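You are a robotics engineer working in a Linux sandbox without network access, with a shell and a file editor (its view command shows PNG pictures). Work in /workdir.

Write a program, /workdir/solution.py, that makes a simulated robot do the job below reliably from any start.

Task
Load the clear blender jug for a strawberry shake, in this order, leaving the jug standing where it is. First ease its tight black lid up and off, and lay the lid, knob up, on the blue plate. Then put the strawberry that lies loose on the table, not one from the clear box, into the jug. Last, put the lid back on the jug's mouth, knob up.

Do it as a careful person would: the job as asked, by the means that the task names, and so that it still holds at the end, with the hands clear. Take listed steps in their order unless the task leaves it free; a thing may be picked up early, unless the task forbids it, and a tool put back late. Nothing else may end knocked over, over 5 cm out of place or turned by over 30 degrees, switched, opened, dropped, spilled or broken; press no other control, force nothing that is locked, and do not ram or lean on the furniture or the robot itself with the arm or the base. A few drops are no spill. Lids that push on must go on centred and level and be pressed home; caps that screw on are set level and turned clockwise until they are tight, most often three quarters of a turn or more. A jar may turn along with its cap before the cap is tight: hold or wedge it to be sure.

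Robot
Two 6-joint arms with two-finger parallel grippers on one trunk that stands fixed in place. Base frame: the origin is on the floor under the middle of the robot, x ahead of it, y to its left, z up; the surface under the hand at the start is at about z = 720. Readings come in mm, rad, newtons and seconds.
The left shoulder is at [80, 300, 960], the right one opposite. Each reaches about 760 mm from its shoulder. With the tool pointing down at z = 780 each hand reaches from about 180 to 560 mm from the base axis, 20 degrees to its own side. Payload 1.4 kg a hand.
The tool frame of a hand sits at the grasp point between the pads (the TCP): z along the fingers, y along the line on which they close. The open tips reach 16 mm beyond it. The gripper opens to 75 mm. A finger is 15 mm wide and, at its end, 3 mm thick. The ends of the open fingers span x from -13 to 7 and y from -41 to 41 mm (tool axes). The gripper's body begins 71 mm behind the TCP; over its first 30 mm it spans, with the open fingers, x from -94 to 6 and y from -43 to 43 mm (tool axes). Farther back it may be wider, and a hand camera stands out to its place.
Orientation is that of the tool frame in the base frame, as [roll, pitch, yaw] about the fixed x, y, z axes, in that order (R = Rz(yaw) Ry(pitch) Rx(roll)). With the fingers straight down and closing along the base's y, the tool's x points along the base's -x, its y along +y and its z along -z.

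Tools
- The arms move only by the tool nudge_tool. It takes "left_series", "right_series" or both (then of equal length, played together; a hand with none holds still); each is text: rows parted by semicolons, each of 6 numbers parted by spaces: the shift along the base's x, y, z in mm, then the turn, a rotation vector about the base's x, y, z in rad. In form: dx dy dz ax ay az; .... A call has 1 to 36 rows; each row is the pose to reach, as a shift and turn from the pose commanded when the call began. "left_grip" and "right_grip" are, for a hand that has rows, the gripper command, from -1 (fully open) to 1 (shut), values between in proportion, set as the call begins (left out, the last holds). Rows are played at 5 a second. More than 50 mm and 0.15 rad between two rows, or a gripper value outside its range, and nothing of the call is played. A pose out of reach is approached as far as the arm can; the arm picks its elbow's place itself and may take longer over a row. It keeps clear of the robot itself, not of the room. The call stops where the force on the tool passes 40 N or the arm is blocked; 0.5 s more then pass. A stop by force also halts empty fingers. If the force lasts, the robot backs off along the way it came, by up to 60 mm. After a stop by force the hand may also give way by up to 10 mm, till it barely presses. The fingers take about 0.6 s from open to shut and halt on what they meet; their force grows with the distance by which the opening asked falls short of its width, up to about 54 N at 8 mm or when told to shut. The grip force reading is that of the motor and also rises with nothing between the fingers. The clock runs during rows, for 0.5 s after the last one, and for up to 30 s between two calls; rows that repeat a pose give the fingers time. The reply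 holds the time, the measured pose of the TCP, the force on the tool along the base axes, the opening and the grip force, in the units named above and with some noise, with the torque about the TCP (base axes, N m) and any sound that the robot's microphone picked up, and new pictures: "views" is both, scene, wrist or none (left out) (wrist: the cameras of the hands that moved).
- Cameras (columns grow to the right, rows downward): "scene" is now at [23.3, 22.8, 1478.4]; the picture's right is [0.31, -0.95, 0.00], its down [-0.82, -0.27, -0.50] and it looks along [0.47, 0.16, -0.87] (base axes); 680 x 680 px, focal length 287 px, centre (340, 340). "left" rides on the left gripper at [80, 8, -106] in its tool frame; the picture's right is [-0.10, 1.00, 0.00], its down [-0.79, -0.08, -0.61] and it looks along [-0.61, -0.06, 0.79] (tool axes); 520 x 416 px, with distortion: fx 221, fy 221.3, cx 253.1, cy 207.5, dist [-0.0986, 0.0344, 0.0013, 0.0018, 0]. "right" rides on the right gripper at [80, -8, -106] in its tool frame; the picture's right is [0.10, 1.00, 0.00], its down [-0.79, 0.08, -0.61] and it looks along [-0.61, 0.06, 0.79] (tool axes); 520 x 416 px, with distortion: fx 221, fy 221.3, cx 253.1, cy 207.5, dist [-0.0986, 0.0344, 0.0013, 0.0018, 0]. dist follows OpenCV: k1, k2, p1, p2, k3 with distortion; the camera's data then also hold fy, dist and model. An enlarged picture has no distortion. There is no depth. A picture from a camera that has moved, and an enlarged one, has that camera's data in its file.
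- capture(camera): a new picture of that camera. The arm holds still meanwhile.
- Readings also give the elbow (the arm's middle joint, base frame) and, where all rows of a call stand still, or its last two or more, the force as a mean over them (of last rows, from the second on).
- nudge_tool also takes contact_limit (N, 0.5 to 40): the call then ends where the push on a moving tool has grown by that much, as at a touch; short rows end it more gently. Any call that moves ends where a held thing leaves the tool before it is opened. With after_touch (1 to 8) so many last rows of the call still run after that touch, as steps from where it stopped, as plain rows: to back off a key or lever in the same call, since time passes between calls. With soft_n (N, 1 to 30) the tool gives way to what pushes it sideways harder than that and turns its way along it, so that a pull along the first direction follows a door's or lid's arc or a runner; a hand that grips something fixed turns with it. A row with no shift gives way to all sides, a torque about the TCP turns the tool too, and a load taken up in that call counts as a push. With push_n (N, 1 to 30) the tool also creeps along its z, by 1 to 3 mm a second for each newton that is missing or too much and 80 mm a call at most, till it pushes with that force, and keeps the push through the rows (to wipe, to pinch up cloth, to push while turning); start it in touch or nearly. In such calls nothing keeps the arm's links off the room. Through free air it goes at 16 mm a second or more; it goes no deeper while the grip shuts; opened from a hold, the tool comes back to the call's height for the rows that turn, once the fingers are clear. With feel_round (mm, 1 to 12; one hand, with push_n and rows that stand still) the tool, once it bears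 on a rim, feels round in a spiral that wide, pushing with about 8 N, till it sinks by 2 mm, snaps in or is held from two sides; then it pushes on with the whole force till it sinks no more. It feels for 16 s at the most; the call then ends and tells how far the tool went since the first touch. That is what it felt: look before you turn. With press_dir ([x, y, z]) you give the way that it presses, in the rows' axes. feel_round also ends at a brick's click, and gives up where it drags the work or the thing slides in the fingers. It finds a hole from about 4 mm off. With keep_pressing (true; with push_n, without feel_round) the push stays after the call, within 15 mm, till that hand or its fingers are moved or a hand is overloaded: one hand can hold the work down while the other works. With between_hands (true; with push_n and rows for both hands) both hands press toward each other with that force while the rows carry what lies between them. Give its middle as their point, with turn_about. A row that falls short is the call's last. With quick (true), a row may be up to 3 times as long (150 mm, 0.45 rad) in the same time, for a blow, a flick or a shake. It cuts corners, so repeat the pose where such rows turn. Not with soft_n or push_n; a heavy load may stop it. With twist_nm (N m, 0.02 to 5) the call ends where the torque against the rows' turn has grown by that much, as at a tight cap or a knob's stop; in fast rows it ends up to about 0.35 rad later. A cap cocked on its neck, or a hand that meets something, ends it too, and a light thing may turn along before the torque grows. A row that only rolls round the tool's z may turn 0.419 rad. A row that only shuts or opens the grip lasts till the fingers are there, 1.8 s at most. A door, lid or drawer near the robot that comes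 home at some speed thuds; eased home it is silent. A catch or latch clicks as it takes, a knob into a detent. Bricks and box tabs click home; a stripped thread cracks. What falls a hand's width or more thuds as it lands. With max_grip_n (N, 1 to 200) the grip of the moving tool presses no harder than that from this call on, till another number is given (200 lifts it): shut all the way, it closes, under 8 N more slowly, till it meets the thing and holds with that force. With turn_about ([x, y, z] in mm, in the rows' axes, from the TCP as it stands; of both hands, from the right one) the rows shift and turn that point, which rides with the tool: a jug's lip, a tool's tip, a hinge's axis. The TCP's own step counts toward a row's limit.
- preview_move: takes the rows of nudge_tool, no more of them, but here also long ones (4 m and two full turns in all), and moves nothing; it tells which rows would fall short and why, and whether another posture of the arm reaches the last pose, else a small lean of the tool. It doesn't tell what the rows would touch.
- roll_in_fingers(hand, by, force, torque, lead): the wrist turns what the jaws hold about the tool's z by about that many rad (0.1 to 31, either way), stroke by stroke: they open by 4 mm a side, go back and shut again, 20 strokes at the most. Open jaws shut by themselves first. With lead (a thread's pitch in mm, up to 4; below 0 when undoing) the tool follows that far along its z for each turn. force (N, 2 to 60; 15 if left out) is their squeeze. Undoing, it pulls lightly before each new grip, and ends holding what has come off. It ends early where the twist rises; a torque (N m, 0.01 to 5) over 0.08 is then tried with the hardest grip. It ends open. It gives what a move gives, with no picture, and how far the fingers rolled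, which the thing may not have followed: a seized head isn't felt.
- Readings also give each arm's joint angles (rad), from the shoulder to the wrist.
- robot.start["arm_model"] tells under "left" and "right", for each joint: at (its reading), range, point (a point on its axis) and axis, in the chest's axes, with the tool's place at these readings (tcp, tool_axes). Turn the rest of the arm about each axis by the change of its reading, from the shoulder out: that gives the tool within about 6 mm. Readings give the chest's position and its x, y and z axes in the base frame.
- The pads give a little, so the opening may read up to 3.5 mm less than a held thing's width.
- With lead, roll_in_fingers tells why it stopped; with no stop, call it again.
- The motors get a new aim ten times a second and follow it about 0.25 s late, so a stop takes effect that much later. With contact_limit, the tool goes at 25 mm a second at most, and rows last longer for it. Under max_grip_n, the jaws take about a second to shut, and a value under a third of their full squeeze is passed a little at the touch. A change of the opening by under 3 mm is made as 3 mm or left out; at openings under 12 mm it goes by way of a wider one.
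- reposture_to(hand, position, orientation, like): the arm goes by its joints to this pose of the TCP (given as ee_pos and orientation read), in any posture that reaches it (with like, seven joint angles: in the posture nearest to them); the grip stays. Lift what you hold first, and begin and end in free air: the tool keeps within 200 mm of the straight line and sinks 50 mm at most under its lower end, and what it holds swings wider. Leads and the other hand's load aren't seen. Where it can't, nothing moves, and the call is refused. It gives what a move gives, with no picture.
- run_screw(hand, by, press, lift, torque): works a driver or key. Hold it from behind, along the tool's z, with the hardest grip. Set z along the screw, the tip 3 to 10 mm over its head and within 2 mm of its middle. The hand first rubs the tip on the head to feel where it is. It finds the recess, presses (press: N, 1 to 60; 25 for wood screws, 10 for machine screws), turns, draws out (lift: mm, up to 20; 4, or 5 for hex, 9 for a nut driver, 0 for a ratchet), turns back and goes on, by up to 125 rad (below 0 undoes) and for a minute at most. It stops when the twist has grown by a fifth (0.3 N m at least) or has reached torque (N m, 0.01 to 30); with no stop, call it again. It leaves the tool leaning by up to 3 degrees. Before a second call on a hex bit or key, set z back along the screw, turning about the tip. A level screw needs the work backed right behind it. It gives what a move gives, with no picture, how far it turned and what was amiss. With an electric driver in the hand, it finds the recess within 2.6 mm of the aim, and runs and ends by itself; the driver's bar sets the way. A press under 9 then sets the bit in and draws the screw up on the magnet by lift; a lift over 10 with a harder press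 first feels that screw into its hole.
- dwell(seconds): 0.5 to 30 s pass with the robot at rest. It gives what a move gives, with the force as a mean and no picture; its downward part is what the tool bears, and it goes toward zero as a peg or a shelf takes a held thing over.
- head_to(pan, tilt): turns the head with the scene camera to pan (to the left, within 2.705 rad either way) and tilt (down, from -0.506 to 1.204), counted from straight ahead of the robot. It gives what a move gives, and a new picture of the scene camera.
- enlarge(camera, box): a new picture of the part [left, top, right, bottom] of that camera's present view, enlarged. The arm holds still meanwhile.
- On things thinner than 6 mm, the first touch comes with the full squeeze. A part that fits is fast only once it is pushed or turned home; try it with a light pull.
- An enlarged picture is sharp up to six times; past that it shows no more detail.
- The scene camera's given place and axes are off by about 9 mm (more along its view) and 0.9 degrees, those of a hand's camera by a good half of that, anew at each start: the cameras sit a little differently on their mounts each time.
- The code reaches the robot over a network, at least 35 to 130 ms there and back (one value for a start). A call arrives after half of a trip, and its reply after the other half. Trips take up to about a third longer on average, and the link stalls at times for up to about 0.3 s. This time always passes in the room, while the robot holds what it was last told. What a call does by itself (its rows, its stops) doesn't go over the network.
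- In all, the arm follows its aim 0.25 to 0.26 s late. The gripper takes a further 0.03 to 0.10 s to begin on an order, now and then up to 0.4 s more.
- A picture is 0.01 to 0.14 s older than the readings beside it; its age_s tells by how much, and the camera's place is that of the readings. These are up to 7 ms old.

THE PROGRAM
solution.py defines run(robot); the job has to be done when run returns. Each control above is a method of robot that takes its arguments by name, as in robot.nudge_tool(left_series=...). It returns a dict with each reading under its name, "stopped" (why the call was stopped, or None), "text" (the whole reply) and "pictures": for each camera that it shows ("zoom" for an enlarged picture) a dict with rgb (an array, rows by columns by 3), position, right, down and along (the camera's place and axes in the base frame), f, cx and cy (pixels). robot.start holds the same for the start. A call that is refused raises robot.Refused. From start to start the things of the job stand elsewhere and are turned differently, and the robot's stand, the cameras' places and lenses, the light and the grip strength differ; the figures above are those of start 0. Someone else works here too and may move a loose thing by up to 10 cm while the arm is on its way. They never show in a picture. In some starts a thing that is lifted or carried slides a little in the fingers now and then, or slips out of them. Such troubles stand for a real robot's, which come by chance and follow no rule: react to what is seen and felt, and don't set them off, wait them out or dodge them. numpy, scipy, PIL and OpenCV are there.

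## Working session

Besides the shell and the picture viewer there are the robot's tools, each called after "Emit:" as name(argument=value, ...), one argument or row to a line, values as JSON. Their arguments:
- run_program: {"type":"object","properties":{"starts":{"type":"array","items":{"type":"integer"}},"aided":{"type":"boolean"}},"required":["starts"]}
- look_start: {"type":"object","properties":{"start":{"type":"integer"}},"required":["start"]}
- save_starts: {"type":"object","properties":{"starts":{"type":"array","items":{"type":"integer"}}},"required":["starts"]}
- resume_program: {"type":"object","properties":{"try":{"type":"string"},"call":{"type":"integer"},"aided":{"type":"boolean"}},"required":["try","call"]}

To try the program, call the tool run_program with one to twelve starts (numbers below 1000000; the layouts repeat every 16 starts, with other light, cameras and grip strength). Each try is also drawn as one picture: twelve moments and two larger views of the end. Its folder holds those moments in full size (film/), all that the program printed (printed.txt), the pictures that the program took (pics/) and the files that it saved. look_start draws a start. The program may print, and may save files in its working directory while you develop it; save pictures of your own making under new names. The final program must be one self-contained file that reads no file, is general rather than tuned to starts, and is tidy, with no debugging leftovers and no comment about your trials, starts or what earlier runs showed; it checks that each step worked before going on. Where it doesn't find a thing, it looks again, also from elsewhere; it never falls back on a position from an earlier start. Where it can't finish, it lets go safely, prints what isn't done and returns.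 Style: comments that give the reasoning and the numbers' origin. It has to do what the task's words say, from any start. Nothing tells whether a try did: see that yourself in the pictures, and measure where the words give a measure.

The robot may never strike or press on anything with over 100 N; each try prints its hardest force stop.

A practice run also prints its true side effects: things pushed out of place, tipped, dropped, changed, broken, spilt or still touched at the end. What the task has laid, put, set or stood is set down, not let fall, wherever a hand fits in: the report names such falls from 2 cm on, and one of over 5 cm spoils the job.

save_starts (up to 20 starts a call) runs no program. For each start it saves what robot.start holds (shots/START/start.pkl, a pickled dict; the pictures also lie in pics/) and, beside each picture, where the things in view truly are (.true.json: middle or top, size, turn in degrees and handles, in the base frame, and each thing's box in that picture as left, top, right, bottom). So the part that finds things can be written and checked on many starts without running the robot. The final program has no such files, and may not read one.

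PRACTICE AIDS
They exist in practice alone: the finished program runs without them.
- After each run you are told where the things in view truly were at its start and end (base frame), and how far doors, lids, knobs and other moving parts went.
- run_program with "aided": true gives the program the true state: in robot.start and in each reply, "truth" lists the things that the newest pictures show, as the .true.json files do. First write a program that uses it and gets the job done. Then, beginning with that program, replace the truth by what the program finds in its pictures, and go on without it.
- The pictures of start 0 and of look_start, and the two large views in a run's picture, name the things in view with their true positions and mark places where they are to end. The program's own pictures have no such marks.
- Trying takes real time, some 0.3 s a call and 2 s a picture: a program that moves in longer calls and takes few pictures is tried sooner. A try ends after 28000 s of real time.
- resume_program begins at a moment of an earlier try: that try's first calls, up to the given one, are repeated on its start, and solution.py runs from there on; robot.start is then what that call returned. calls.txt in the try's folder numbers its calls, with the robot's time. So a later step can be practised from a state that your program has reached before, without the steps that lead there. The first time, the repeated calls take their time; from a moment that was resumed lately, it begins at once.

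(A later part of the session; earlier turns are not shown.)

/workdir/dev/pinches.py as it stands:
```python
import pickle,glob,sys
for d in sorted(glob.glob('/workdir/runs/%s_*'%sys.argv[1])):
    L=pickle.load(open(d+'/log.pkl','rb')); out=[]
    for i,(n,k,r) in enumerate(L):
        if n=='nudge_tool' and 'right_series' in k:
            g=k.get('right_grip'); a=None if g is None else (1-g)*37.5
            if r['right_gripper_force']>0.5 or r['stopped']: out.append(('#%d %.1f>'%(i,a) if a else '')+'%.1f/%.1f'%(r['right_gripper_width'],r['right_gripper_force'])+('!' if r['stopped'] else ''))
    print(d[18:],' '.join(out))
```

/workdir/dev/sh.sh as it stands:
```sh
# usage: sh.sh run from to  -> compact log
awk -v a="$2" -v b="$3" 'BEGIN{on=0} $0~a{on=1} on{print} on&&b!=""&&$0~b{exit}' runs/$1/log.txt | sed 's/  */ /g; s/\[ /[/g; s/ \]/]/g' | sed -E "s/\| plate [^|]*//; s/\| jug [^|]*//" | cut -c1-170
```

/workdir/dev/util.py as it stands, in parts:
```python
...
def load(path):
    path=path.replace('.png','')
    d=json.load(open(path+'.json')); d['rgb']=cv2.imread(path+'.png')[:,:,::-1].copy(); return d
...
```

```bash
cd /workdir; sed -n 300,510p dev/main.py
```

```text
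            for arm in free if wide else ():
                arm.park(wide=True)
            self.scene = View(self.robot.capture(camera="scene")["pictures"]["scene"], self.head_shift)
            yield self.scene, self.close_up
        for arm in free if by_hand else ():
            arm.go(np.array([300, 240 * arm.sign, HIGH + 40]), hand_rotation(-0.3 * arm.sign, 0.4), hold=1)
            view = arm.look()
            arm.park()
            yield view, lambda point, radius, view=view: view

    def find_lid(self, heights, by_hand=True):
        """Seeks the lid at each of these heights; its size in a close view tells the true one."""
        for view, closer in self.overviews(by_hand):
            for height in heights:
                rough, _ = fit_lid(view, np.r_[WORK_MIDDLE + height * UP, 0, 0], grid(*WORK_HALF, 5), FLAT)
                close = closer(rough[:3], 150)
                # Down at the table it is first tried lying flat: its shadow would pull a free fit askew.
                lid, match = fit_lid(close, rough, HERE, FLAT)
                LOG('flat lid', rough[:3], lid, match)
                if height < MOUTH and match > FAIR_VIEW:
                    return lid
                lid, match = fit_lid(close, rough, np.arange(-40, 41, 4)[:, None] * unit(rough[:3] - view.eye))
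                LOG('find lid', lid, match)
                if match > CLEAR_VIEW:
                    return lid
        raise Setback("the lid isn't to be seen")

    def find_plate(self):
        for view, closer in self.overviews():
            rough, _ = fit_plate(view, WORK_MIDDLE + TABLE * UP, grid(*WORK_HALF, 8))
            plate, match = fit_plate(closer(rough, 150), rough, grid(16, 16, 8))
            LOG('find plate', rough, plate, match)
            if match > PART_VIEW:
                return plate
        raise Setback("the plate isn't to be seen")

    def find_berry(self):
        """The loose strawberry's pose, or None if it lies in the jug."""
        for view, closer in self.overviews():
            if self.berry_in_jug():
                return None
            places = lone_berries(view, TABLE + BERRY_RADIUS)
            for place in sorted(places, key=lambda place: apart(place, self.right.pivots[0])):
                close = closer(place, 60)
                for spot in lone_berries(close, place[2]):
                    if apart(spot, place) < 20:
                        berry, overlap = berry_at(close, spot)
                        LOG('find berry', spot, berry, overlap)
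                        if overlap > 0.7:   # 0.9 in plain view
                            return berry
        raise Setback("the loose strawberry isn't to be seen")

    def berry_in_jug(self):
        """Seen from the head, one on the table behind the jug seems 56 mm or more off its axis."""
        spots = [(place, size) for place, size in red_spots(self.jug_view(), TABLE + BERRY_IN_JUG)
                 if apart(place, self.seat) < 70]
        places, sizes = [place for place, _ in spots], [size for _, size in spots]
        LOG('in jug', sum(sizes), np.average(places, 0, sizes) - self.seat[:3] if spots else '')
        return sum(sizes) > 0.2 and apart(np.average(places, 0, sizes), self.seat) < 48

    def follow_jug(self, view, across, least=0.0):
        """Takes in a shift of the jug that its foot shows, if it is least mm or more."""
        foot, match = fit_foot(view, self.foot, 0)
        if match < 0.7 * self.foot_match:
            foot, match = fit_foot(view, self.foot, across)
        LOG('foot', foot - self.foot, match, self.foot_match)
        if match >= 0.7 * self.foot_match and apart(foot, self.foot) >= least:
            self.seat[:3] += foot - self.foot
            self.foot = foot

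    def survey(self):
        for arm in self.arms:
            found = arm.find_camera(arm.view_of(self.robot.start["pictures"][arm.side]))
            arm.park()
            if not found:
                arm.find_camera(arm.look())
        # The head camera's height is corrected so that the seated lid is at its known height.
        self.seat = self.find_lid([MOUTH], by_hand=False)
        self.head_shift = self.head_shift + (MOUTH - self.seat[2]) * UP
        self.seat[2] = MOUTH
        self.plate = self.find_plate()
        self.foot, self.foot_match = fit_foot(self.jug_view(), self.seat[:3] - JUG_HEIGHT * UP, 6)
        LOG('seat', self.seat, 'foot', self.foot, self.foot_match)
        # From 45 degrees on, the fingertips have their whole width against the low knob.
        self.tilt = self.least_tilt(self.left, 45, 0)
        for arm in (self.right, self.left):
            self.gauge(arm)
        if not self.is_seated(self.find_lid([MOUTH], by_hand=False)):
            raise Setback("the jug has moved while the arms took its measure")

    def least_tilt(self, arm, lowest, short):
        """The hand's smallest tilt, from lowest degrees on, with which it gets well above the
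        jug and to so many mm short of its axis."""
        heading = arm.heading_to(self.seat)
        for tilt in np.radians(np.arange(lowest, 70, 3)):
            if arm.reaches(self.seat[:3] + 100 * UP - short * level_direction(heading), hand_rotation(heading, tilt)):
                return tilt
        raise OutOfReach("the jug is out of the %s arm's reach" % arm.side)

    def look_at_lid(self, arm, lid, heading, tilt, short):
        """Hovers 70 mm over the lid and a little short of it, where the hand camera shows all of it."""
        rot = hand_rotation(heading, tilt)
        hover = lid[:3] + 70 * UP - short * level_direction(heading) - rot @ TIP
        arm.enter((np.r_[hover[:2], MOUTH + 90], rot), opening=OPEN, hold=1)
        if arm.pos[2] > hover[2] + 30:
            arm.go(hover, rot, hold=1)
        lid, match = fit_lid(arm.look(), lid, grid(40, 40, 4, range(-25, 26, 5)))
        LOG('hover', lid, match)
        if match < (CLEAR_VIEW if lid[2] > MOUTH - 50 else FAIR_VIEW):
            raise Setback("the lid isn't under the %s hand" % arm.side)
        return lid

    def gauge(self, arm):
        """The seated lid is level and at a known place, so it shows the errors of an arm's readings."""
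        tilt = self.least_tilt(arm, 36, 60)
        lid = self.look_at_lid(arm, np.r_[self.seat[:3] + arm.offset, 0, 0], arm.heading_to(self.seat), tilt, 60)
        upright = lid_rotation(lid).T
        arm.bend = arm.read_rot.T @ upright @ arm.rot
        arm.offset = arm.pos + upright @ (lid[:3] - arm.pos) - self.seat[:3]
        LOG('gauge', arm.side, arm.offset, np.degrees(turn_of(arm.bend)), np.degrees(tilt))
        arm.park()

    def clearance(self, arm, points):
        """The least distance of these points (the arm's coordinates) from the jug and its handle."""
        points = points - self.seat[:3] - arm.offset
        wall = np.hypot(np.hypot(points[:, 0], points[:, 1]) - WALL_RADIUS, np.maximum(points[:, 2], 0))
        handle = np.linalg.norm(points[:, None] - self.handle, axis=2) - HANDLE_RADIUS
        return min(wall.min() - 1.5, handle.min(initial=np.inf))

    def way_is_free(self, arm, poses, points, margin):
        """Whether the arm reaches these poses and keeps a margin from the jug between them."""
        for (start, start_rot), (end, end_rot) in zip(poses, poses[1:]):
            twist = turn_of(end_rot @ start_rot.T)
            for share in np.linspace(0, 1, 2 + int(np.linalg.norm(end - start) / 20)):
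                placed = start + share * (end - start) + points @ (turn(share * twist) @ start_rot).T
                if self.clearance(arm, placed) < margin:
                    return False
        return all(arm.reaches(*pose) for pose in poses)

    # --- the lid (left hand)

    def lid_heading(self, place):
        """The hand comes from the shoulder's side, or slantwise where the arm can't fold enough."""
        arm = self.left
        for slant in np.radians([0, -15, 15, -30, 30, -45, 45, -60, 60]):
            heading = arm.heading_to(place) + slant
            rot = hand_rotation(heading, self.tilt)
            grip = place[:3] + KNOB_FOOT * UP - rot @ TIP
            if self.way_is_free(arm, [(np.r_[grip[:2], MOUTH + 90], rot), (grip, rot)], hand_points(OPEN), 10):
                return heading
        raise OutOfReach("the left hand has no free way to the lid's place")

    def take_lid(self, lid):
        arm = self.left
        heading = self.lid_heading(lid[:3] + arm.offset)
        lid = self.look_at_lid(arm, lid + np.r_[arm.offset, 0, 0], heading, self.tilt, 25)
        for height in (40, 26) + (KNOB_FOOT,) * 5:
            rot = lid_rotation(lid) @ hand_rotation(heading, self.tilt)
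            arm.trim(lid[:3] + lid_rotation(lid) @ (height * UP) - rot @ TIP, rot, step=8, hold=1)
            lid, match = fit_lid(arm.look(), lid, NEARBY, AT_REST)
            miss = lid_rotation(lid).T @ (arm.pos + arm.rot @ TIP - lid[:3]) - KNOB_FOOT * UP
            LOG('near', lid, match, 'miss', miss)
            if match < PART_VIEW:
                raise Setback("the lid has moved under the hand")
            # Further off than this, the closing fingers would drag the lid or pinch only the knob's edge.
            if np.hypot(*miss[:2]) < 2.5 and miss[2] < 1.5:
                break
        arm.way_in = [(np.r_[arm.pos[:2], MOUTH + 90], hand_rotation(heading, self.tilt))]
        arm.grasp((44, 55))   # the knob is 49 mm wide, and hard
        self.note_lid(lid)
        return self.see_held_lid(AT_REST), heading

    def note_lid(self, lid):
        arm = self.left
        self.lid_in_hand = arm.rot.T @ (lid[:3] - arm.pos), arm.rot.T @ lid_rotation(lid) @ UP

    def held_lid(self):
        """The held lid's pose by the arm's readings."""
        middle, axis = (self.left.rot @ vector for vector in self.lid_in_hand)
        return np.r_[self.left.pos + middle, -np.arcsin(axis[1]), np.arcsin(axis[0])]

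    def see_held_lid(self, spread=FREE):
        """Measures anew how the lid sits in the fingers, since it may have slid."""
        view, expected = self.left.look(), self.held_lid()
        lid, match = fit_lid(view, expected, NEARBY, spread)
        for lean in grid(0.3, 0.3, 0.15)[:, :2] if spread is FREE and match < CLEAR_VIEW else ():
            lid, match = max((lid, match), fit_lid(view, expected + np.r_[0, 0, 0, lean], NEARBY),
                             key=lambda fit: fit[1])
        LOG('held', lid, match, 'slid', lid - expected)
        if match < PART_VIEW:
            raise Setback("the lid isn't seen in the fingers")
        self.note_lid(lid)
        return lid

    def lid_grip(self, place, heading):
        """The hand's pose that has the held lid level at a place."""
        middle, axis = self.lid_in_hand
        rot = hand_rotation(heading, self.tilt)
        rot = turn(np.cross(rot @ axis, UP)) @ rot
        return place - rot @ middle, rot

    def lift_lid(self, lid, heading):
        """Slowly up by more than the skirt's depth."""
        for _ in range(10):
            self.left.trim(*self.lid_grip(np.r_[lid[:2], self.held_lid()[2] + 10], heading), step=4)
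            if self.held_lid()[2] > lid[2] + 18:
                return
        raise Setback("the lid doesn't come up")

    def ease_off(self, lid, heading):
        """Draws the lid out of the mouth; if the jug comes along, sets it down and rocks the lid."""
```

```bash
cd /workdir; ls runs | tail -30; python3 dev/pinches.py 025; python3 dev/pinches.py 019; sh dev/sh.sh 025_start33 "^plan" "^release"
```

```text
016_start27
017_start23
018_start23
019_start16
019_start17
019_start18
019_start23
019_start24
019_start26
019_start28
019_start29
019_start30
019_start31
020_start30
021_start30
022_start30
023_start30
024_start30
025_start17
025_start20
025_start30
025_start32
025_start33
025_start34
025_start35
025_start36
025_start37
025_start38
025_start39
025_start40
start17 #86 44.5>44.5/1.8 #88 43.7>44.1/3.3! 44.1/2.9 44.1/2.5 44.1/2.3 44.1/2.3 44.1/2.6 44.1/2.6 44.1/3.0 44.1/1.6
start20 #90 44.5>44.4/1.6 #92 43.7>43.8/2.9! 43.8/2.9 43.8/2.5 43.8/2.9 43.8/2.7 43.8/2.4 43.8/2.7 43.8/2.6
start30 #90 44.5>44.1/0.8 #92 43.0>43.5/1.2 #94 42.2>40.5/9.5! 40.5/9.5 40.5/8.7 40.5/9.8 40.5/9.8 40.5/9.5 40.5/9.0 40.5/9.2
start32 #88 44.5>44.4/1.4 #90 43.7>43.8/2.3! #92 42.9>42.3/6.4! 42.3/6.4 42.3/6.9 42.3/6.6 42.3/6.6 42.3/6.4 42.3/6.8 42.3/6.3
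start33 #95 41.5>39.6/3.4 #97 38.5>38.6/5.9! 38.6/6.0 38.6/5.6 38.6/5.4 38.6/6.6 38.6/5.0 38.6/5.3 38.6/6.0 38.6/5.6
start34 #88 44.5>44.2/1.0 #90 43.0>42.0/3.9! 42.0/4.1 42.0/4.1 42.0/4.3 42.0/3.6 42.0/4.1 42.0/3.6 42.0/3.4
start35 #84 47.5>46.9/0.6 #88 44.5>44.2/1.3 #90 43.7>43.6/1.9! #92 42.9>43.2/2.8 43.2/3.2 43.2/2.2 43.2/3.0 43.2/2.3 43.2/3.2 43.2/2.7 43.2/3.1 43.2/2.9
start36 #83 46.0>46.0/0.6 #87 43.0>42.2/5.1! 42.2/5.1 42.2/5.2 42.2/5.4 42.2/5.5 42.2/5.4 42.2/4.8 42.2/6.0
start37 #87 44.5>44.4/1.3 #89 43.7>43.8/2.8! 43.8/2.1 43.8/1.7 43.8/2.4 43.8/1.9 43.8/2.6 43.8/2.1 43.8/2.2
start38 #86 46.0>45.9/0.6 #88 44.5>44.2/2.0 #90 43.7>43.6/2.2! #92 42.9>43.2/4.0 43.2/2.9 43.2/2.6 43.2/3.5 43.2/2.8 43.2/2.3 43.2/2.7 43.2/2.5
start39 #90 44.5>44.2/1.0! #92 43.0>42.1/6.2! 42.3/6.7 42.3/6.3 42.3/7.0 42.3/6.1 42.3/6.3 42.3/6.4 42.3/6.5
start40 #88 44.5>44.3/1.7 #90 43.7>43.7/2.5 #92 42.9>42.6/4.8! 42.6/5.3 42.6/4.8 42.6/4.8 42.6/4.3 42.6/4.1 42.6/4.6 42.6/4.2
start16 #81 46.0>46.0/0.9 #82 43.0>42.7/4.3! 42.7/4.1 42.7/4.6 42.7/3.8 42.7/4.3 42.7/4.8 42.7/4.0 42.7/4.0 42.7/4.6
start17 #84 43.0>43.3/2.1 #86 41.1>41.3/7.9! 41.3/7.9 41.3/7.8 41.3/8.3 41.3/7.9 41.3/7.7 41.3/7.7 41.3/8.0 41.3/8.5
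start18 #87 43.0>43.4/1.7 #89 40.8>41.4/6.1 41.4/5.5 41.4/5.8 41.4/5.9 41.4/5.8 41.4/5.7 41.4/5.2 41.4/6.1
start23 #87 43.0>43.6/3.5 #89 42.1>42.7/5.9 42.7/6.0 42.7/5.7 42.7/6.0 42.7/5.8 42.7/5.6 42.7/5.4 42.7/5.7
start24 #90 43.0>43.2/1.4 #92 40.6>41.2/5.1 41.2/4.7 41.2/5.3 41.2/5.0 41.2/5.0 41.2/5.2 41.2/4.8 41.2/5.1
start26 #85 43.0>43.4/2.7 #87 41.5>42.5/5.5 42.5/5.1 42.5/5.9 42.5/5.5 42.5/5.0 42.5/5.0 42.5/4.1 42.5/4.8
start28 #82 43.0>43.4/2.1 #84 41.1>41.6/7.8 41.6/7.2 41.5/7.3 41.5/7.3 41.5/7.3 41.5/6.9 41.5/6.9 41.5/7.6
start29 #88 43.0>41.8/5.5! 42.0/5.6 42.0/5.5 42.0/5.7 42.0/6.1 42.0/5.9 42.0/5.8 42.0/5.2
start30 #81 52.0>52.1/1.6 #83 49.7>49.4/0.0! #117 43.0>43.0/0.7 #118 40.0>40.3/6.3 40.1/5.6! #120 40.0>40.1/5.2 40.1/5.4 40.1/5.5 40.1/5.2 40.1/5.8 40.1/5.0 40.1/5.3
start31 #85 43.0>43.4/2.7 #87 41.5>42.6/5.4 42.6/5.5 42.6/5.9 42.6/6.2 42.6/5.5 42.6/4.9 42.6/5.6 42.6/5.5 42.6/5.7
plan right [0.6 -0. -0.8] 1.39 [0.8 0. -0.6]
right t 76.00 pos [624.1 -142.4 973.1] by [368.3 258.8 -35.9] f [-10.1 -3.1 -3.4] w 70.00 0.10 
right t 78.20 pos [633.1 -138.6 808.8] by [6.4 1.6 -167.8] f [-7. -3.2 -0.1] w 70.00 0.00 
 #70 capture right | lid [483, 424, 746] t0 y157 | strawberry [615, -133, 742] t0 y8 
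see berry [628.8 -137.4 731.9] [2.5 -2.7] 0.90
right t 79.90 pos [630.5 -137.6 783.9] by [-8.1 0.8 -32.3] f [0.3 -1.4 1.5] w 70.00 0.00 
 #72 capture right | lid [483, 424, 746] t0 y157 | strawberry [615, -133, 742] t0 y8 
see berry [627.4 -135.8 731.2] [2.3 -0.1] 0.97
miss [6.9 -1.4 53.1]
right t 81.60 pos [623.7 -136. 748.5] by [-6.9 1.4 -33.1] f [3.2 0.7 0.7] w 70.00 0.10 
 #74 capture right | lid [483, 424, 746] t0 y157 | strawberry [615, -133, 742] t0 y8 
see berry [629.5 -134.7 730.] [8.8 0.] 0.77
miss [-2. -1. 18.9]
right t 82.80 pos [622.3 -135.9 728.7] by [2. 1. -18.9] f [-1. -0.8 1.] w 70.00 0.10 
 #76 capture right | lid [483, 424, 746] t0 y157 | strawberry [615, -133, 742] t0 y8 
see berry [633.6 -133.7 728.9] [13.2 0.1] 0.70
miss [-7.5 -1.9 0.2]
right t 83.90 pos [629.5 -133.2 727.5] by [7.5 1.9 -0.2] f [-6.5 -2.2 2.4] w 70.00 0.00 
 #78 capture right | lid [483, 424, 746] t0 y157 | strawberry [615, -133, 742] t0 y8 
see berry [631.8 -133.3 728.6] [10.5 0.1] 0.77
miss [1.5 0.4 -0.7]
right t 85.00 pos [631.1 -132.6 728.3] by [0. 0. 0.] f [-0.6 -0.5 1.8] w 67.00 0.10 
right t 86.00 pos [631.1 -132.6 727.3] by [0. 0. 0.] f [-5. -1.8 3.4] w 64.00 0.00 
right t 86.90 pos [631.6 -132.3 727.4] by [0. 0. 0.] f [-1.5 -1.8 0.4] w 61.10 0.20 
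right t 87.90 pos [631.5 -132.1 726.9] by [0. 0. 0.] f [-6.1 -3.2 1.8] w 57.80 0.10 
right t 88.90 pos [631.4 -132.2 726.9] by [0. 0. 0.] f [-6. -2.4 2.1] w 54.80 0.10 
right t 90.30 pos [631.6 -132.2 726.9] by [0. 0. 0.] f [1.8 0. 0.8] w 51.80 0.00 
right t 91.30 pos [631.6 -132.1 726.8] by [0. 0. 0.] f [-4.8 -2.5 2.6] w 48.80 0.00 
right t 92.30 pos [632. -132.5 727.1] by [0. 0. 0.] f [-0.4 -0.8 1.4] w 51.80 0.10 
right t 93.50 pos [631.8 -132.4 726.9] by [0. 0. 0.] f [-3.9 -1.3 1.1] w 47.90 0.20 
right t 94.40 pos [632. -132.3 726.8] by [0. 0. 0.] f [-2.6 -1.7 1.5] w 50.80 0.10 
right t 95.40 pos [632. -132.3 726.8] by [0. 0. 0.] f [-2.9 -1.4 1.1] w 45.90 0.00 
right t 96.40 pos [632. -132.6 726.8] by [0. 0. 0.] f [-3.6 -1. 1.7] w 48.80 0.10 
right t 98.20 pos [632.8 -132.5 726.9] by [0. 0. 0.] f [3. 0.1 0.7] w 43.90 0.00 
right t 99.20 pos [632.6 -132.2 726.7] by [0. 0. 0.] f [-2.3 -1.1 2.] w 46.90 0.00 
right t 100.40 pos [632.6 -132.1 726.6] by [0. 0. 0.] f [-2.3 -1.3 1.3] w 42.90 0.20 
right t 101.30 pos [632.6 -132.3 726.6] by [0. 0. 0.] f [-2.8 -1.7 2.1] w 45.90 0.00 
right t 102.30 pos [632.4 -132. 726.6] by [0. 0. 0.] f [-4.1 -2. 1.4] w 39.60 3.40 
right t 103.70 pos [624.6 -135.5 737.1] by [0. 0. 30.] f [5.8 2.1 -3.1] w 42.60 0.10 
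right t 104.80 pos [623.2 -136.4 737.3] by [0. 0. 0.] f [0.7 0.3 -1.8] w 38.60 5.90 stopped in row 2 (right hand): the held thing left the tool; the commanded pose is now
release 10 45.00
```

```bash
cd /workdir; ls runs/025_start33; cat runs/025_start33/printed.txt; sed -n 60,112p runs/025_start33/calls.txt | cut -c1-220; ls runs/025_start33/pics runs/025_start33/film
```

```text
calls.txt
film
film.png
log.pkl
log.txt
pics
printed.txt
solution.py
Done: the strawberry is in the jug and the lid is back on.
60 68.2 s capture
61 68.8 s enlarge
62 69.0 s capture
63 69.2 s enlarge
64 69.3 s enlarge
65 69.6 s capture
66 69.7 s enlarge
67 69.8 s enlarge
68 76.0 s nudge_tool
69 78.2 s nudge_tool
70 78.3 s capture
71 79.9 s nudge_tool
72 80.0 s capture
73 81.6 s nudge_tool
74 81.6 s capture
75 82.8 s nudge_tool
76 82.9 s capture
77 83.9 s nudge_tool
78 84.0 s capture
79 85.0 s nudge_tool
80 86.0 s nudge_tool
81 86.9 s nudge_tool
82 87.9 s nudge_tool
83 88.9 s nudge_tool
84 90.3 s nudge_tool
85 91.3 s nudge_tool
86 92.3 s nudge_tool
87 93.5 s nudge_tool
88 94.4 s nudge_tool
89 95.4 s nudge_tool
90 96.4 s nudge_tool
91 98.2 s nudge_tool
92 99.2 s nudge_tool
93 100.4 s nudge_tool
94 101.3 s nudge_tool
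95 102.3 s nudge_tool
96 103.7 s nudge_tool
97 104.8 s nudge_tool
98 108.1 s nudge_tool
99 108.8 s nudge_tool
100 111.4 s nudge_tool
101 114.2 s nudge_tool
102 114.9 s nudge_tool
103 116.3 s nudge_tool
104 117.8 s nudge_tool
105 119.2 s nudge_tool
106 120.6 s nudge_tool
107 122.0 s nudge_tool
108 122.7 s nudge_tool
109 125.9 s nudge_tool
110 126.0 s enlarge
111 126.0 s capture
112 126.7 s enlarge
runs/025_start33/film:
00_0s.png
01_7s.png
02_23s.png
03_37s.png
04_56s.png
05_68s.png
06_82s.png
07_98s.png
08_118s.png
09_133s.png
10_159s.png
11_172s.png

runs/025_start33/pics:
000_left.json
000_left.png
000_right.json
000_right.png
000_scene.json
000_scene.png
006_scene.json
006_scene.png
007_zoom.json
007_zoom.png
008_scene.json
008_scene.png
009_zoom.json
009_zoom.png
010_zoom.json
010_zoom.png
012_right.json
012_right.png
018_left.json
018_left.png
021_scene.json
021_scene.png
022_zoom.json
022_zoom.png
023_scene.json
023_scene.png
024_zoom.json
024_zoom.png
025_zoom.json
025_zoom.png
027_left.json
027_left.png
030_left.json
030_left.png
032_left.json
032_left.png
034_left.json
034_left.png
036_left.json
036_left.png
037_zoom.json
037_zoom.png
043_zoom.json
043_zoom.png
048_left.json
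048_left.png
049_zoom.json
049_zoom.png
070_scene.json
070_scene.png
071_zoom.json
071_zoom.png
072_scene.json
072_scene.png
073_zoom.json
073_zoom.png
074_zoom.json
074_zoom.png
075_scene.json
075_scene.png
076_zoom.json
076_zoom.png
077_zoom.json
077_zoom.png
081_right.json
081_right.png
083_right.json
083_right.png
086_right.json
086_right.png
088_right.json
088_right.png
090_right.json
090_right.png
129_zoom.json
129_zoom.png
130_scene.json
130_scene.png
131_zoom.json
131_zoom.png
132_zoom.json
132_zoom.png
135_left.json
135_left.png
138_left.json
138_left.png
140_left.json
140_left.png
142_left.json
142_left.png
144_left.json
144_left.png
146_left.json
146_left.png
156_left.json
156_left.png
158_left.json
158_left.png
159_zoom.json
159_zoom.png
176_scene.json
176_scene.png
177_zoom.json
177_zoom.png
178_zoom.json
178_zoom.png
```

```bash
cd /workdir; cat > solution.py <<'EOF'
def run(robot):
    r = robot.capture(camera="right")
    print(r.get("truth"))
    robot.enlarge(camera="right", box=[160, 110, 360, 310])
EOF
```

```text
(no output)
```

Emit:
resume_program(
  try="025_start33",
  call=95,
  aided=true,
)

```text
start 33: the program ran to its end; ended at 102 s after 2 calls; force stops 0; side effects: strawberry broken; strawberry is still touched; picture: runs/026_start33/film.png
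truly, at the start (base frame, mm): blender lid middle [518.0, 47.0, 932.0], turned 112.0 degrees; side plate middle [487.0, 416.0, 730.0], turned 113.0 degrees; strawberry middle [615.0, -133.0, 742.0], turned 8.0 degrees; blender jug middle [509.0, 70.0, 823.0], turned 112.0 degrees; dough ball middle [805.0, 282.0, 753.0]; pastry board middle [800.0, 280.0, 728.0], turned -88.0 degrees
truly, at the end (base frame, mm): blender lid middle [483.0, 424.0, 746.0], turned 157.0 degrees; side plate middle [487.0, 416.0, 730.0], turned 112.0 degrees; strawberry middle [616.0, -132.0, 742.0], turned 9.0 degrees; blender jug middle [509.0, 70.0, 823.0], turned 112.0 degrees; cooling rack middle [870.0, -110.0, 729.0], turned 0.0 degrees; pastry board middle [800.0, 280.0, 728.0], turned -88.0 degrees; dough ball middle [805.0, 282.0, 753.0]
[{'name': 'blender lid', 'centre': [483.0, 424.0, 746.0], 'size': [148.0, 144.0, 39.0], 'yaw': 157.0, 'tilt': 0, 'foot_top_z': [726.0, 765.0], 'handles': [[483.0, 424.0, 759.0]]}, {'name': 'side plate', 'centre': [487.0, 416.0, 730.0], 'size': [200.0, 197.0, 20.0], 'yaw': 112.0, 'tilt': 0, 'foot_top_z': [720.0, 740.0]}, {'name': 'strawberry', 'centre': [616.0, -132.0, 742.0], 'size': [55.0, 46.0, 43.0], 'yaw': 9.0, 'tilt': 1, 'foot_top_z': [719.0, 764.0]}, {'name': 'blender jug', 'centre': [509.0, 70.0, 823.0], 'size': [190.0, 136.0, 205.0], 'yaw': 112.0, 'tilt': 0, 'foot_top_z': [720.0, 925.0], 'handles': [[477.0, 147.0, 847.0]]}, {'name': 'cooling rack', 'centre': [870.0, -110.0, 729.0], 'size': [400.0, 260.0, 18.0], 'yaw': 0.0, 'tilt': 0, 'foot_top_z': [720.0, 738.0]}, {'name': 'pastry board', 'centre': [800.0, 280.0, 728.0], 'size': [300.0, 220.0, 16.0], 'yaw': -88.0, 'tilt': 0, 'foot_top_z': [720.0, 736.0]}, {'name': 'dough ball',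 'centre': [805.0, 282.0, 753.0], 'corners': [[831.0, 255.0, 756.0], [820.0, 315.0, 746.0], [769.0, 293.0, 755.0], [793.0, 248.0, 760.0]], 'top_z': 774.0}]
```

Emit:
resume_program(
  try="025_start33",
  call=94,
  aided=true,
)

```text
start 33: the program ran to its end; ended at 102 s after 2 calls; force stops 0; side effects: strawberry broken; picture: runs/027_start33/film.png
truly, at the start (base frame, mm): blender lid middle [518.0, 47.0, 932.0], turned 112.0 degrees; side plate middle [487.0, 416.0, 730.0], turned 113.0 degrees; strawberry middle [615.0, -133.0, 742.0], turned 8.0 degrees; blender jug middle [509.0, 70.0, 823.0], turned 112.0 degrees; dough ball middle [805.0, 282.0, 753.0]; pastry board middle [800.0, 280.0, 728.0], turned -88.0 degrees
truly, at the end (base frame, mm): blender lid middle [483.0, 424.0, 746.0], turned 157.0 degrees; side plate middle [487.0, 416.0, 730.0], turned 112.0 degrees; strawberry middle [616.0, -132.0, 742.0], turned 9.0 degrees; blender jug middle [509.0, 70.0, 823.0], turned 112.0 degrees; cooling rack middle [870.0, -110.0, 729.0], turned 0.0 degrees; pastry board middle [800.0, 280.0, 728.0], turned -88.0 degrees; dough ball middle [805.0, 282.0, 753.0]
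[{'name': 'blender lid', 'centre': [483.0, 424.0, 746.0], 'size': [148.0, 144.0, 39.0], 'yaw': 157.0, 'tilt': 0, 'foot_top_z': [726.0, 765.0], 'handles': [[483.0, 424.0, 759.0]]}, {'name': 'side plate', 'centre': [487.0, 416.0, 730.0], 'size': [200.0, 197.0, 20.0], 'yaw': 112.0, 'tilt': 0, 'foot_top_z': [720.0, 740.0]}, {'name': 'strawberry', 'centre': [616.0, -132.0, 742.0], 'size': [55.0, 46.0, 43.0], 'yaw': 9.0, 'tilt': 0, 'foot_top_z': [720.0, 763.0]}, {'name': 'blender jug', 'centre': [509.0, 70.0, 823.0], 'size': [190.0, 136.0, 205.0], 'yaw': 112.0, 'tilt': 0, 'foot_top_z': [720.0, 925.0], 'handles': [[477.0, 147.0, 847.0]]}, {'name': 'cooling rack', 'centre': [870.0, -110.0, 729.0], 'size': [400.0, 260.0, 18.0], 'yaw': 0.0, 'tilt': 0, 'foot_top_z': [720.0, 738.0]}, {'name': 'pastry board', 'centre': [800.0, 280.0, 728.0], 'size': [300.0, 220.0, 16.0], 'yaw': -88.0, 'tilt': 0, 'foot_top_z': [720.0, 736.0]}, {'name': 'dough ball', 'centre': [805.0, 282.0, 753.0], 'corners': [[831.0, 255.0, 756.0], [820.0, 315.0, 746.0], [769.0, 293.0, 755.0], [793.0, 248.0, 760.0]], 'top_z': 774.0}]
```

```bash
cd /workdir; ls runs/026_start33/pics runs/027_start33/pics; cat dev/mont.py
```

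```text
runs/026_start33/pics:
113_right.json
113_right.png
114_zoom.json
114_zoom.png

runs/027_start33/pics:
112_right.json
112_right.png
113_zoom.json
113_zoom.png
import sys,cv2,numpy as np
def mont(ims,cols,out):
    h=max(i.shape[0] for i in ims);w=max(i.shape[1] for i in ims)
    rows=(len(ims)+cols-1)//cols
    M=np.zeros((rows*h,cols*w,3),np.uint8)
    for k,i in enumerate(ims):
        M[k//cols*h:k//cols*h+i.shape[0],k%cols*w:k%cols*w+i.shape[1]]=i
    cv2.imwrite(out,M)
if __name__=='__main__':
    mont([cv2.imread(f) for f in sys.argv[3:]],int(sys.argv[2]),sys.argv[1])
```

Emit:
resume_program(
  try="025_start33",
  call=84,
  aided=true,
)

```text
start 33: the program ran to its end; ended at 91 s after 2 calls; force stops 0; side effects: none; picture: runs/028_start33/film.png
truly, at the start (base frame, mm): blender lid middle [518.0, 47.0, 932.0], turned 112.0 degrees; side plate middle [487.0, 416.0, 730.0], turned 113.0 degrees; strawberry middle [615.0, -133.0, 742.0], turned 8.0 degrees; blender jug middle [509.0, 70.0, 823.0], turned 112.0 degrees; dough ball middle [805.0, 282.0, 753.0]; pastry board middle [800.0, 280.0, 728.0], turned -88.0 degrees
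truly, at the end (base frame, mm): blender lid middle [483.0, 424.0, 746.0], turned 157.0 degrees; side plate middle [487.0, 416.0, 730.0], turned 112.0 degrees; strawberry middle [615.0, -133.0, 742.0], turned 8.0 degrees; blender jug middle [509.0, 70.0, 823.0], turned 112.0 degrees; cooling rack middle [870.0, -110.0, 729.0], turned 0.0 degrees; pastry board middle [800.0, 280.0, 728.0], turned -88.0 degrees; dough ball middle [805.0, 282.0, 753.0]
[{'name': 'blender lid', 'centre': [483.0, 424.0, 746.0], 'size': [148.0, 144.0, 39.0], 'yaw': 157.0, 'tilt': 0, 'foot_top_z': [726.0, 765.0], 'handles': [[483.0, 424.0, 759.0]]}, {'name': 'side plate', 'centre': [487.0, 416.0, 730.0], 'size': [200.0, 197.0, 20.0], 'yaw': 112.0, 'tilt': 0, 'foot_top_z': [720.0, 740.0]}, {'name': 'strawberry', 'centre': [615.0, -133.0, 742.0], 'size': [55.0, 46.0, 43.0], 'yaw': 8.0, 'tilt': 0, 'foot_top_z': [720.0, 763.0]}, {'name': 'blender jug', 'centre': [509.0, 70.0, 823.0], 'size': [190.0, 136.0, 205.0], 'yaw': 112.0, 'tilt': 0, 'foot_top_z': [720.0, 925.0], 'handles': [[477.0, 147.0, 847.0]]}, {'name': 'cooling rack', 'centre': [870.0, -110.0, 729.0], 'size': [400.0, 260.0, 18.0], 'yaw': 0.0, 'tilt': 0, 'foot_top_z': [720.0, 738.0]}, {'name': 'pastry board', 'centre': [800.0, 280.0, 728.0], 'size': [300.0, 220.0, 16.0], 'yaw': -88.0, 'tilt': 0, 'foot_top_z': [720.0, 736.0]}, {'name': 'dough ball', 'centre': [805.0, 282.0, 753.0], 'corners': [[831.0, 255.0, 756.0], [820.0, 315.0, 746.0], [769.0, 293.0, 755.0], [793.0, 248.0, 760.0]], 'top_z': 774.0}]
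```

```bash
cd /workdir; python3 dev/mont.py /tmp/m.png 3 runs/025_start33/pics/086_right.png runs/025_start33/pics/088_right.png runs/025_start33/pics/090_right.png runs/027_start33/pics/112_right.png runs/026_start33/pics/113_right.png runs/028_start33/pics/*_right.png
```

```text
(no output)
```

View /tmp/m.png

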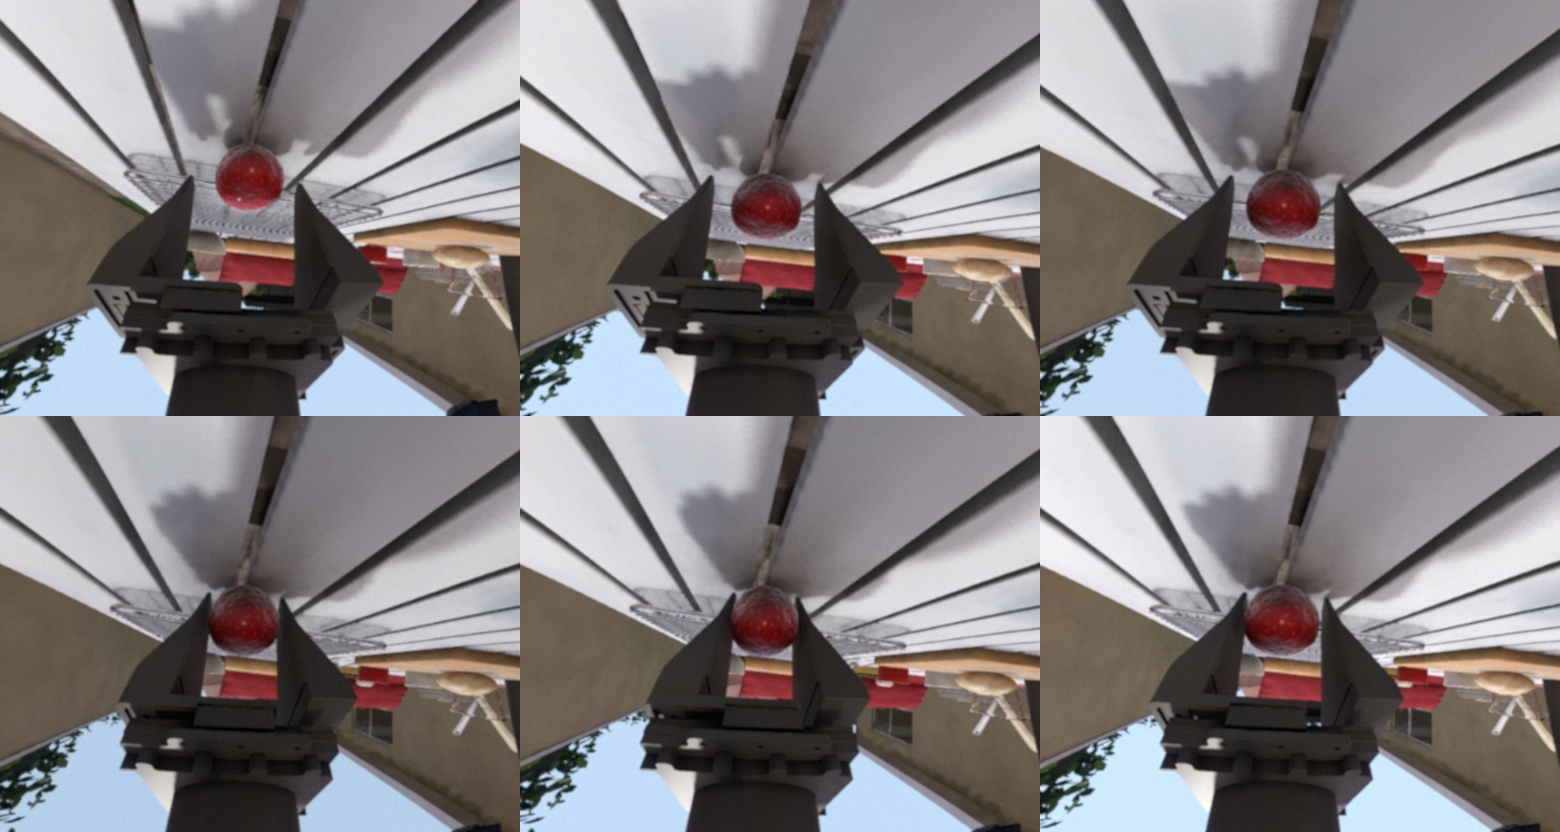

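Emit:
resume_program(
  try="025_start33",
  call=90,
)

```text
start 33: the program ran to its end; ended at 97 s after 2 calls; force stops 0; side effects: none; picture: runs/029_start33/film.png
truly, at the start (base frame, mm): blender lid middle [518.0, 47.0, 932.0], turned 112.0 degrees; side plate middle [487.0, 416.0, 730.0], turned 113.0 degrees; strawberry middle [615.0, -133.0, 742.0], turned 8.0 degrees; blender jug middle [509.0, 70.0, 823.0], turned 112.0 degrees; dough ball middle [805.0, 282.0, 753.0]; pastry board middle [800.0, 280.0, 728.0], turned -88.0 degrees
truly, at the end (base frame, mm): blender lid middle [483.0, 424.0, 746.0], turned 157.0 degrees; side plate middle [487.0, 416.0, 730.0], turned 112.0 degrees; strawberry middle [615.0, -133.0, 742.0], turned 8.0 degrees; blender jug middle [509.0, 70.0, 823.0], turned 112.0 degrees; cooling rack middle [870.0, -110.0, 729.0], turned 0.0 degrees; pastry board middle [800.0, 280.0, 728.0], turned -88.0 degrees; dough ball middle [805.0, 282.0, 753.0]
None
```

Emit:
resume_program(
  try="025_start33",
  call=91,
)

```text
start 33: the program ran to its end; ended at 98 s after 2 calls; force stops 0; side effects: strawberry broken; picture: runs/030_start33/film.png
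truly, at the start (base frame, mm): blender lid middle [518.0, 47.0, 932.0], turned 112.0 degrees; side plate middle [487.0, 416.0, 730.0], turned 113.0 degrees; strawberry middle [615.0, -133.0, 742.0], turned 8.0 degrees; blender jug middle [509.0, 70.0, 823.0], turned 112.0 degrees; dough ball middle [805.0, 282.0, 753.0]; pastry board middle [800.0, 280.0, 728.0], turned -88.0 degrees
truly, at the end (base frame, mm): blender lid middle [483.0, 424.0, 746.0], turned 157.0 degrees; side plate middle [487.0, 416.0, 730.0], turned 112.0 degrees; strawberry middle [616.0, -132.0, 742.0], turned 9.0 degrees; blender jug middle [509.0, 70.0, 823.0], turned 112.0 degrees; cooling rack middle [870.0, -110.0, 729.0], turned 0.0 degrees; pastry board middle [800.0, 280.0, 728.0], turned -88.0 degrees; dough ball middle [805.0, 282.0, 753.0]
None
```

```bash
cd /workdir; python3 - <<'EOF'
import pickle
L=pickle.load(open('runs/025_start33/log.pkl','rb'))
for i in (89,90,91,92,95,96): print(i,L[i][1],'\n',L[i][2]['text'],'\n')
EOF
```

```text
89 {'right_series': '0.0000 0.0000 0.0000 0.0000 0.0000 0.0000; 0.0000 0.0000 0.0000 0.0000 0.0000 0.0000', 'right_grip': -0.22666666666666657} 
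 t: 95.4
left_ee_pos: [257.7, 400.5, 1014.0]
left_orientation: [-3.135, 0.365, -2.787]
left_wrist_force: [1.5, 1.5, 0.7]
left_mean force: [1.34, 1.19, 1.2]
left_torque: [0.02, -0.04, -0.01]
left_gripper_width: 74.9
left_gripper_force: 0.1
left_joint angles: [-0.487, -0.349, 0.0, 1.976, 1.154, 1.517, -0.124]
left_elbow: [-2.0, 267.1, 1208.0]
right_ee_pos: [632.0, -132.3, 726.8]
right_orientation: [-3.075, 0.616, -3.026]
right_wrist_force: [-2.9, -1.4, 1.1]
right_mean force: [-2.59, -1.51, 0.98]
right_torque: [0.02, -0.02, 0.01]
right_gripper_width: 45.9
right_gripper_force: 0.0
right_joint angles: [0.325, 1.215, 0.0, 1.016, 0.316, 1.756, 0.173]
right_elbow: [314.0, -215.1, 1052.0]
right joints allow a turn about the tool's z of: [1.92, -2.269]
chest position: [0.0, -0.1, 960.0]
chest axes: [[1.0, 0.0, 0.0], [0.0, 1.0, 0.0], [0.0, 0.0, 1.0]]
head pan, tilt: [0.436, 0.939] 

90 {'right_series': '0.0000 0.0000 0.0000 0.0000 0.0000 0.0000; 0.0000 0.0000 0.0000 0.0000 0.0000 0.0000', 'right_grip': -0.30666666666666664} 
 t: 96.4
left_ee_pos: [257.7, 400.4, 1014.0]
left_orientation: [-3.135, 0.365, -2.787]
left_wrist_force: [0.2, 1.9, 0.6]
left_mean force: [1.07, 1.67, 0.95]
left_torque: [0.01, -0.03, -0.01]
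left_gripper_width: 74.9
left_gripper_force: 0.0
left_joint angles: [-0.487, -0.349, 0.0, 1.976, 1.154, 1.517, -0.124]
left_elbow: [-2.0, 267.1, 1208.0]
right_ee_pos: [632.0, -132.6, 726.8]
right_orientation: [-3.074, 0.616, -3.026]
right_wrist_force: [-3.6, -1.0, 1.7]
right_mean force: [-3.22, -1.71, 1.73]
right_torque: [0.12, -0.05, 0.07]
right_gripper_width: 48.8
right_gripper_force: 0.1
right_joint angles: [0.325, 1.215, 0.0, 1.016, 0.318, 1.758, 0.173]
right_elbow: [314.0, -215.1, 1052.0]
right joints allow a turn about the tool's z of: [1.92, -2.269]
chest position: [0.0, -0.1, 960.0]
chest axes: [[1.0, 0.0, 0.0001], [0.0, 1.0, 0.0], [-0.0001, 0.0, 1.0]]
head pan, tilt: [0.436, 0.939] 

91 {'right_series': '0.0000 0.0000 0.0000 0.0000 0.0000 0.0000; 0.0000 0.0000 0.0000 0.0000 0.0000 0.0000', 'right_grip': -0.18666666666666676} 
 t: 98.2
left_ee_pos: [257.6, 400.4, 1014.0]
left_orientation: [-3.135, 0.365, -2.787]
left_wrist_force: [1.2, 0.9, 1.2]
left_mean force: [1.11, 1.34, 0.91]
left_torque: [0.02, -0.02, -0.01]
left_gripper_width: 74.9
left_gripper_force: 0.2
left_joint angles: [-0.487, -0.349, 0.0, 1.976, 1.154, 1.517, -0.124]
left_elbow: [-2.0, 267.1, 1208.0]
right_ee_pos: [632.8, -132.5, 726.9]
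right_orientation: [-3.075, 0.623, -3.028]
right_wrist_force: [3.0, 0.1, 0.7]
right_mean force: [0.05, -0.5, 1.5]
right_torque: [0.0, 0.03, 0.01]
right_gripper_width: 43.9
right_gripper_force: 0.0
right_joint angles: [0.325, 1.213, 0.0, 1.021, 0.305, 1.759, 0.173]
right_elbow: [312.9, -214.9, 1052.1]
right joints allow a turn about the tool's z of: [1.92, -2.269]
chest position: [0.0, -0.1, 960.0]
chest axes: [[1.0, 0.0, 0.0], [0.0, 1.0, 0.0], [0.0, 0.0, 1.0]]
head pan, tilt: [0.436, 0.939] 

92 {'right_series': '0.0000 0.0000 0.0000 0.0000 0.0000 0.0000; 0.0000 0.0000 0.0000 0.0000 0.0000 0.0000', 'right_grip': -0.2666666666666666} 
 t: 99.2
left_ee_pos: [257.6, 400.4, 1014.0]
left_orientation: [-3.135, 0.365, -2.787]
left_wrist_force: [1.3, 1.3, 0.8]
left_mean force: [1.16, 1.33, 1.18]
left_torque: [0.06, -0.03, -0.02]
left_gripper_width: 74.9
left_gripper_force: 0.0
left_joint angles: [-0.487, -0.349, 0.0, 1.976, 1.154, 1.517, -0.124]
left_elbow: [-2.0, 267.1, 1208.0]
right_ee_pos: [632.6, -132.2, 726.7]
right_orientation: [-3.075, 0.621, -3.028]
right_wrist_force: [-2.3, -1.1, 2.0]
right_mean force: [-2.93, -1.23, 1.76]
right_torque: [0.07, 0.03, 0.05]
right_gripper_width: 46.9
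right_gripper_force: 0.0
right_joint angles: [0.325, 1.215, 0.0, 1.019, 0.309, 1.758, 0.175]
right_elbow: [314.1, -215.1, 1051.8]
right joints allow a turn about the tool's z of: [1.92, -2.269]
chest position: [0.0, -0.1, 960.0]
chest axes: [[1.0, 0.0, 0.0], [0.0, 1.0, 0.0], [0.0, 0.0, 1.0]]
head pan, tilt: [0.436, 0.939] 

95 {'right_series': '0.0000 0.0000 0.0000 0.0000 0.0000 0.0000; 0.0000 0.0000 0.0000 0.0000 0.0000 0.0000', 'right_grip': -0.10666666666666669} 
 t: 102.3
left_ee_pos: [257.6, 400.3, 1013.9]
left_orientation: [-3.135, 0.365, -2.787]
left_wrist_force: [1.0, 0.7, 0.6]
left_mean force: [1.04, 1.42, 1.15]
left_torque: [0.03, -0.01, -0.01]
left_gripper_width: 74.9
left_gripper_force: 0.0
left_joint angles: [-0.487, -0.349, 0.0, 1.976, 1.154, 1.517, -0.124]
left_elbow: [-2.0, 267.1, 1208.0]
right_ee_pos: [632.4, -132.0, 726.6]
right_orientation: [-3.075, 0.62, -3.028]
right_wrist_force: [-4.1, -2.0, 1.4]
right_mean force: [-3.0, -1.67, 1.48]
right_torque: [0.04, -0.01, 0.03]
right_gripper_width: 39.6
right_gripper_force: 3.4
right_joint angles: [0.325, 1.215, 0.0, 1.019, 0.311, 1.759, 0.175]
right_elbow: [313.0, -215.0, 1051.9]
right joints allow a turn about the tool's z of: [1.92, -2.269]
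chest position: [0.0, -0.1, 960.0]
chest axes: [[1.0, 0.0, 0.0], [0.0, 1.0, 0.0], [0.0, 0.0, 1.0]]
head pan, tilt: [0.436, 0.939] 

96 {'right_series': '0.0000 0.0000 7.5000 -0.0010 0.0036 0.0010; 0.0000 0.0000 15.0000 -0.0021 0.0073 0.0020; 0.0000 0.0000 22.5000 -0.0031 0.0109 0.0030; 0.0000 0.0000 30.0000 -0.0041 0.0145 0.0041'} 
 t: 103.7
left_ee_pos: [257.6, 400.3, 1013.9]
left_orientation: [-3.135, 0.365, -2.787]
left_wrist_force: [0.9, 0.7, 0.5]
left_torque: [0.05, -0.05, -0.01]
left_gripper_width: 74.9
left_gripper_force: 0.1
left_joint angles: [-0.485, -0.349, 0.0, 1.976, 1.154, 1.517, -0.124]
left_elbow: [-2.0, 267.1, 1208.0]
right_ee_pos: [624.6, -135.5, 737.1]
right_orientation: [-3.061, 0.565, -3.018]
right_wrist_force: [5.8, 2.1, -3.1]
right_torque: [0.03, -0.08, -0.05]
right_gripper_width: 42.6
right_gripper_force: 0.1
right_joint angles: [0.323, 1.203, 0.0, 0.979, 0.419, 1.756, 0.171]
right_elbow: [312.1, -215.9, 1055.0]
right joints allow a turn about the tool's z of: [1.92, -2.269]
chest position: [0.0, -0.1, 960.0]
chest axes: [[1.0, 0.0, 0.0], [0.0, 1.0, 0.0], [0.0, 0.0, 1.0]]
head pan, tilt: [0.436, 0.939] 
```

```bash
cd /workdir; cat > dev/steps.py <<'EOF'
import pickle,glob,sys,numpy as np
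rows=[]
for d in sorted(glob.glob('/workdir/runs/0[12]*_*')):
    try: L=pickle.load(open(d+'/log.pkl','rb'))
    except Exception: continue
    last=None;asked=None;tprev=0;dts=[]
    for i,(n,k,r) in enumerate(L):
        if n=='nudge_tool' and 'right_grip' in k and last is not None:
            a=(1-k['right_grip'])*37.5
            still=all(abs(float(v))<1e-9 for v in k['right_series'].replace(';',' ').split())
            if still and L[i-1][0]=='nudge_tool' and asked is not None and 'max_grip_n' not in k and abs(a-asked)<6:
                rows.append((d[14:],i,round(a-asked,1),round(a,1),last['right_gripper_width'],r['right_gripper_width'],r['right_gripper_force'],round(r['t']-last['t'],1),len(k['right_series'].split(';')),bool(r['stopped'])))
            asked=a
        if 'right_gripper_width' in r: last=r
from collections import defaultdict
g=defaultdict(list)
for r in rows: g[r[2]].append(r)
for s in sorted(g):
    x=g[s]; e=np.array([r[5]-r[3] for r in x]); dt=np.array([r[7] for r in x])
    print(s,len(x),'err hist',np.unique(np.round(e*2)/2,return_counts=True),'dt',np.unique(dt,return_counts=True))
print()
for r in rows:
    if abs(r[5]-r[3])>0.9 or r[7]>1.45: print(r)
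EOF
python3 dev/steps.py
```

```text
-5.4 1 err hist (array([0.5]), array([1])) dt (array([1.]), array([1]))
-5.3 1 err hist (array([-0.5]), array([1])) dt (array([1.6]), array([1]))
-5.2 1 err hist (array([0.5]), array([1])) dt (array([1.1]), array([1]))
-4.9 2 err hist (array([0. , 0.5]), array([1, 1])) dt (array([1.4, 1.7]), array([1, 1]))
-4.5 44 err hist (array([-2. , -1. , -0.5, -0. ,  0.5,  1. ]), array([ 1,  3, 17, 19,  2,  2])) dt (array([0.9, 1. , 1.1, 1.2, 1.3, 1.4, 1.8]), array([ 1, 13, 11, 15,  1,  2,  1]))
-3.9 1 err hist (array([0.5]), array([1])) dt (array([1.3]), array([1]))
-3.8 12 err hist (array([-1.5, -0.5,  0. ,  0.5]), array([1, 2, 6, 3])) dt (array([0.9, 1. , 1.1, 1.2, 1.5, 1.6, 1.7]), array([1, 6, 1, 1, 1, 1, 1]))
-3.0 159 err hist (array([-1. , -0.5,  0. ,  0.5]), array([  1,   1, 150,   7])) dt (array([0.9, 1. , 1.1, 1.2, 1.4, 1.5]), array([ 25, 115,  16,   1,   1,   1]))
0.0 1 err hist (array([0.]), array([1])) dt (array([1.]), array([1]))
3.0 62 err hist (array([-0.5,  0. ,  0.5]), array([17, 37,  8])) dt (array([0.9, 1. , 1.1, 1.6]), array([13, 43,  5,  1]))

('019_start17', 86, -4.9, 41.1, 46.4, 41.3, 7.9, 1.7, 2, True)
('019_start26', 87, -4.5, 41.5, 46.6, 42.5, 5.5, 1.2, 2, False)
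('019_start29', 88, -3.0, 43.0, 46.1, 41.8, 5.5, 0.9, 2, True)
('019_start30', 83, -5.3, 49.7, 55.0, 49.4, 0.0, 1.6, 2, True)
('019_start31', 87, -4.5, 41.5, 46.5, 42.6, 5.4, 1.2, 2, False)
('025_start17', 88, -3.8, 43.7, 47.6, 44.1, 3.3, 1.7, 2, True)
('025_start30', 94, -3.8, 42.2, 46.4, 40.5, 9.5, 1.2, 2, True)
('025_start32', 90, -3.8, 43.7, 47.3, 43.8, 2.3, 1.6, 2, True)
('025_start33', 91, -4.5, 44.5, 48.8, 43.9, 0.0, 1.8, 2, False)
('025_start33', 95, -4.5, 41.5, 45.9, 39.6, 3.4, 1.0, 2, False)
('025_start34', 90, -4.5, 43.0, 47.3, 42.0, 3.9, 0.9, 2, True)
('025_start38', 90, -3.8, 43.7, 47.2, 43.6, 2.2, 1.5, 2, True)
('025_start39', 80, -3.0, 61.0, 64.0, 61.0, 0.1, 1.5, 2, False)
('025_start40', 83, 3.0, 52.0, 49.0, 52.0, 0.1, 1.6, 2, False)
```

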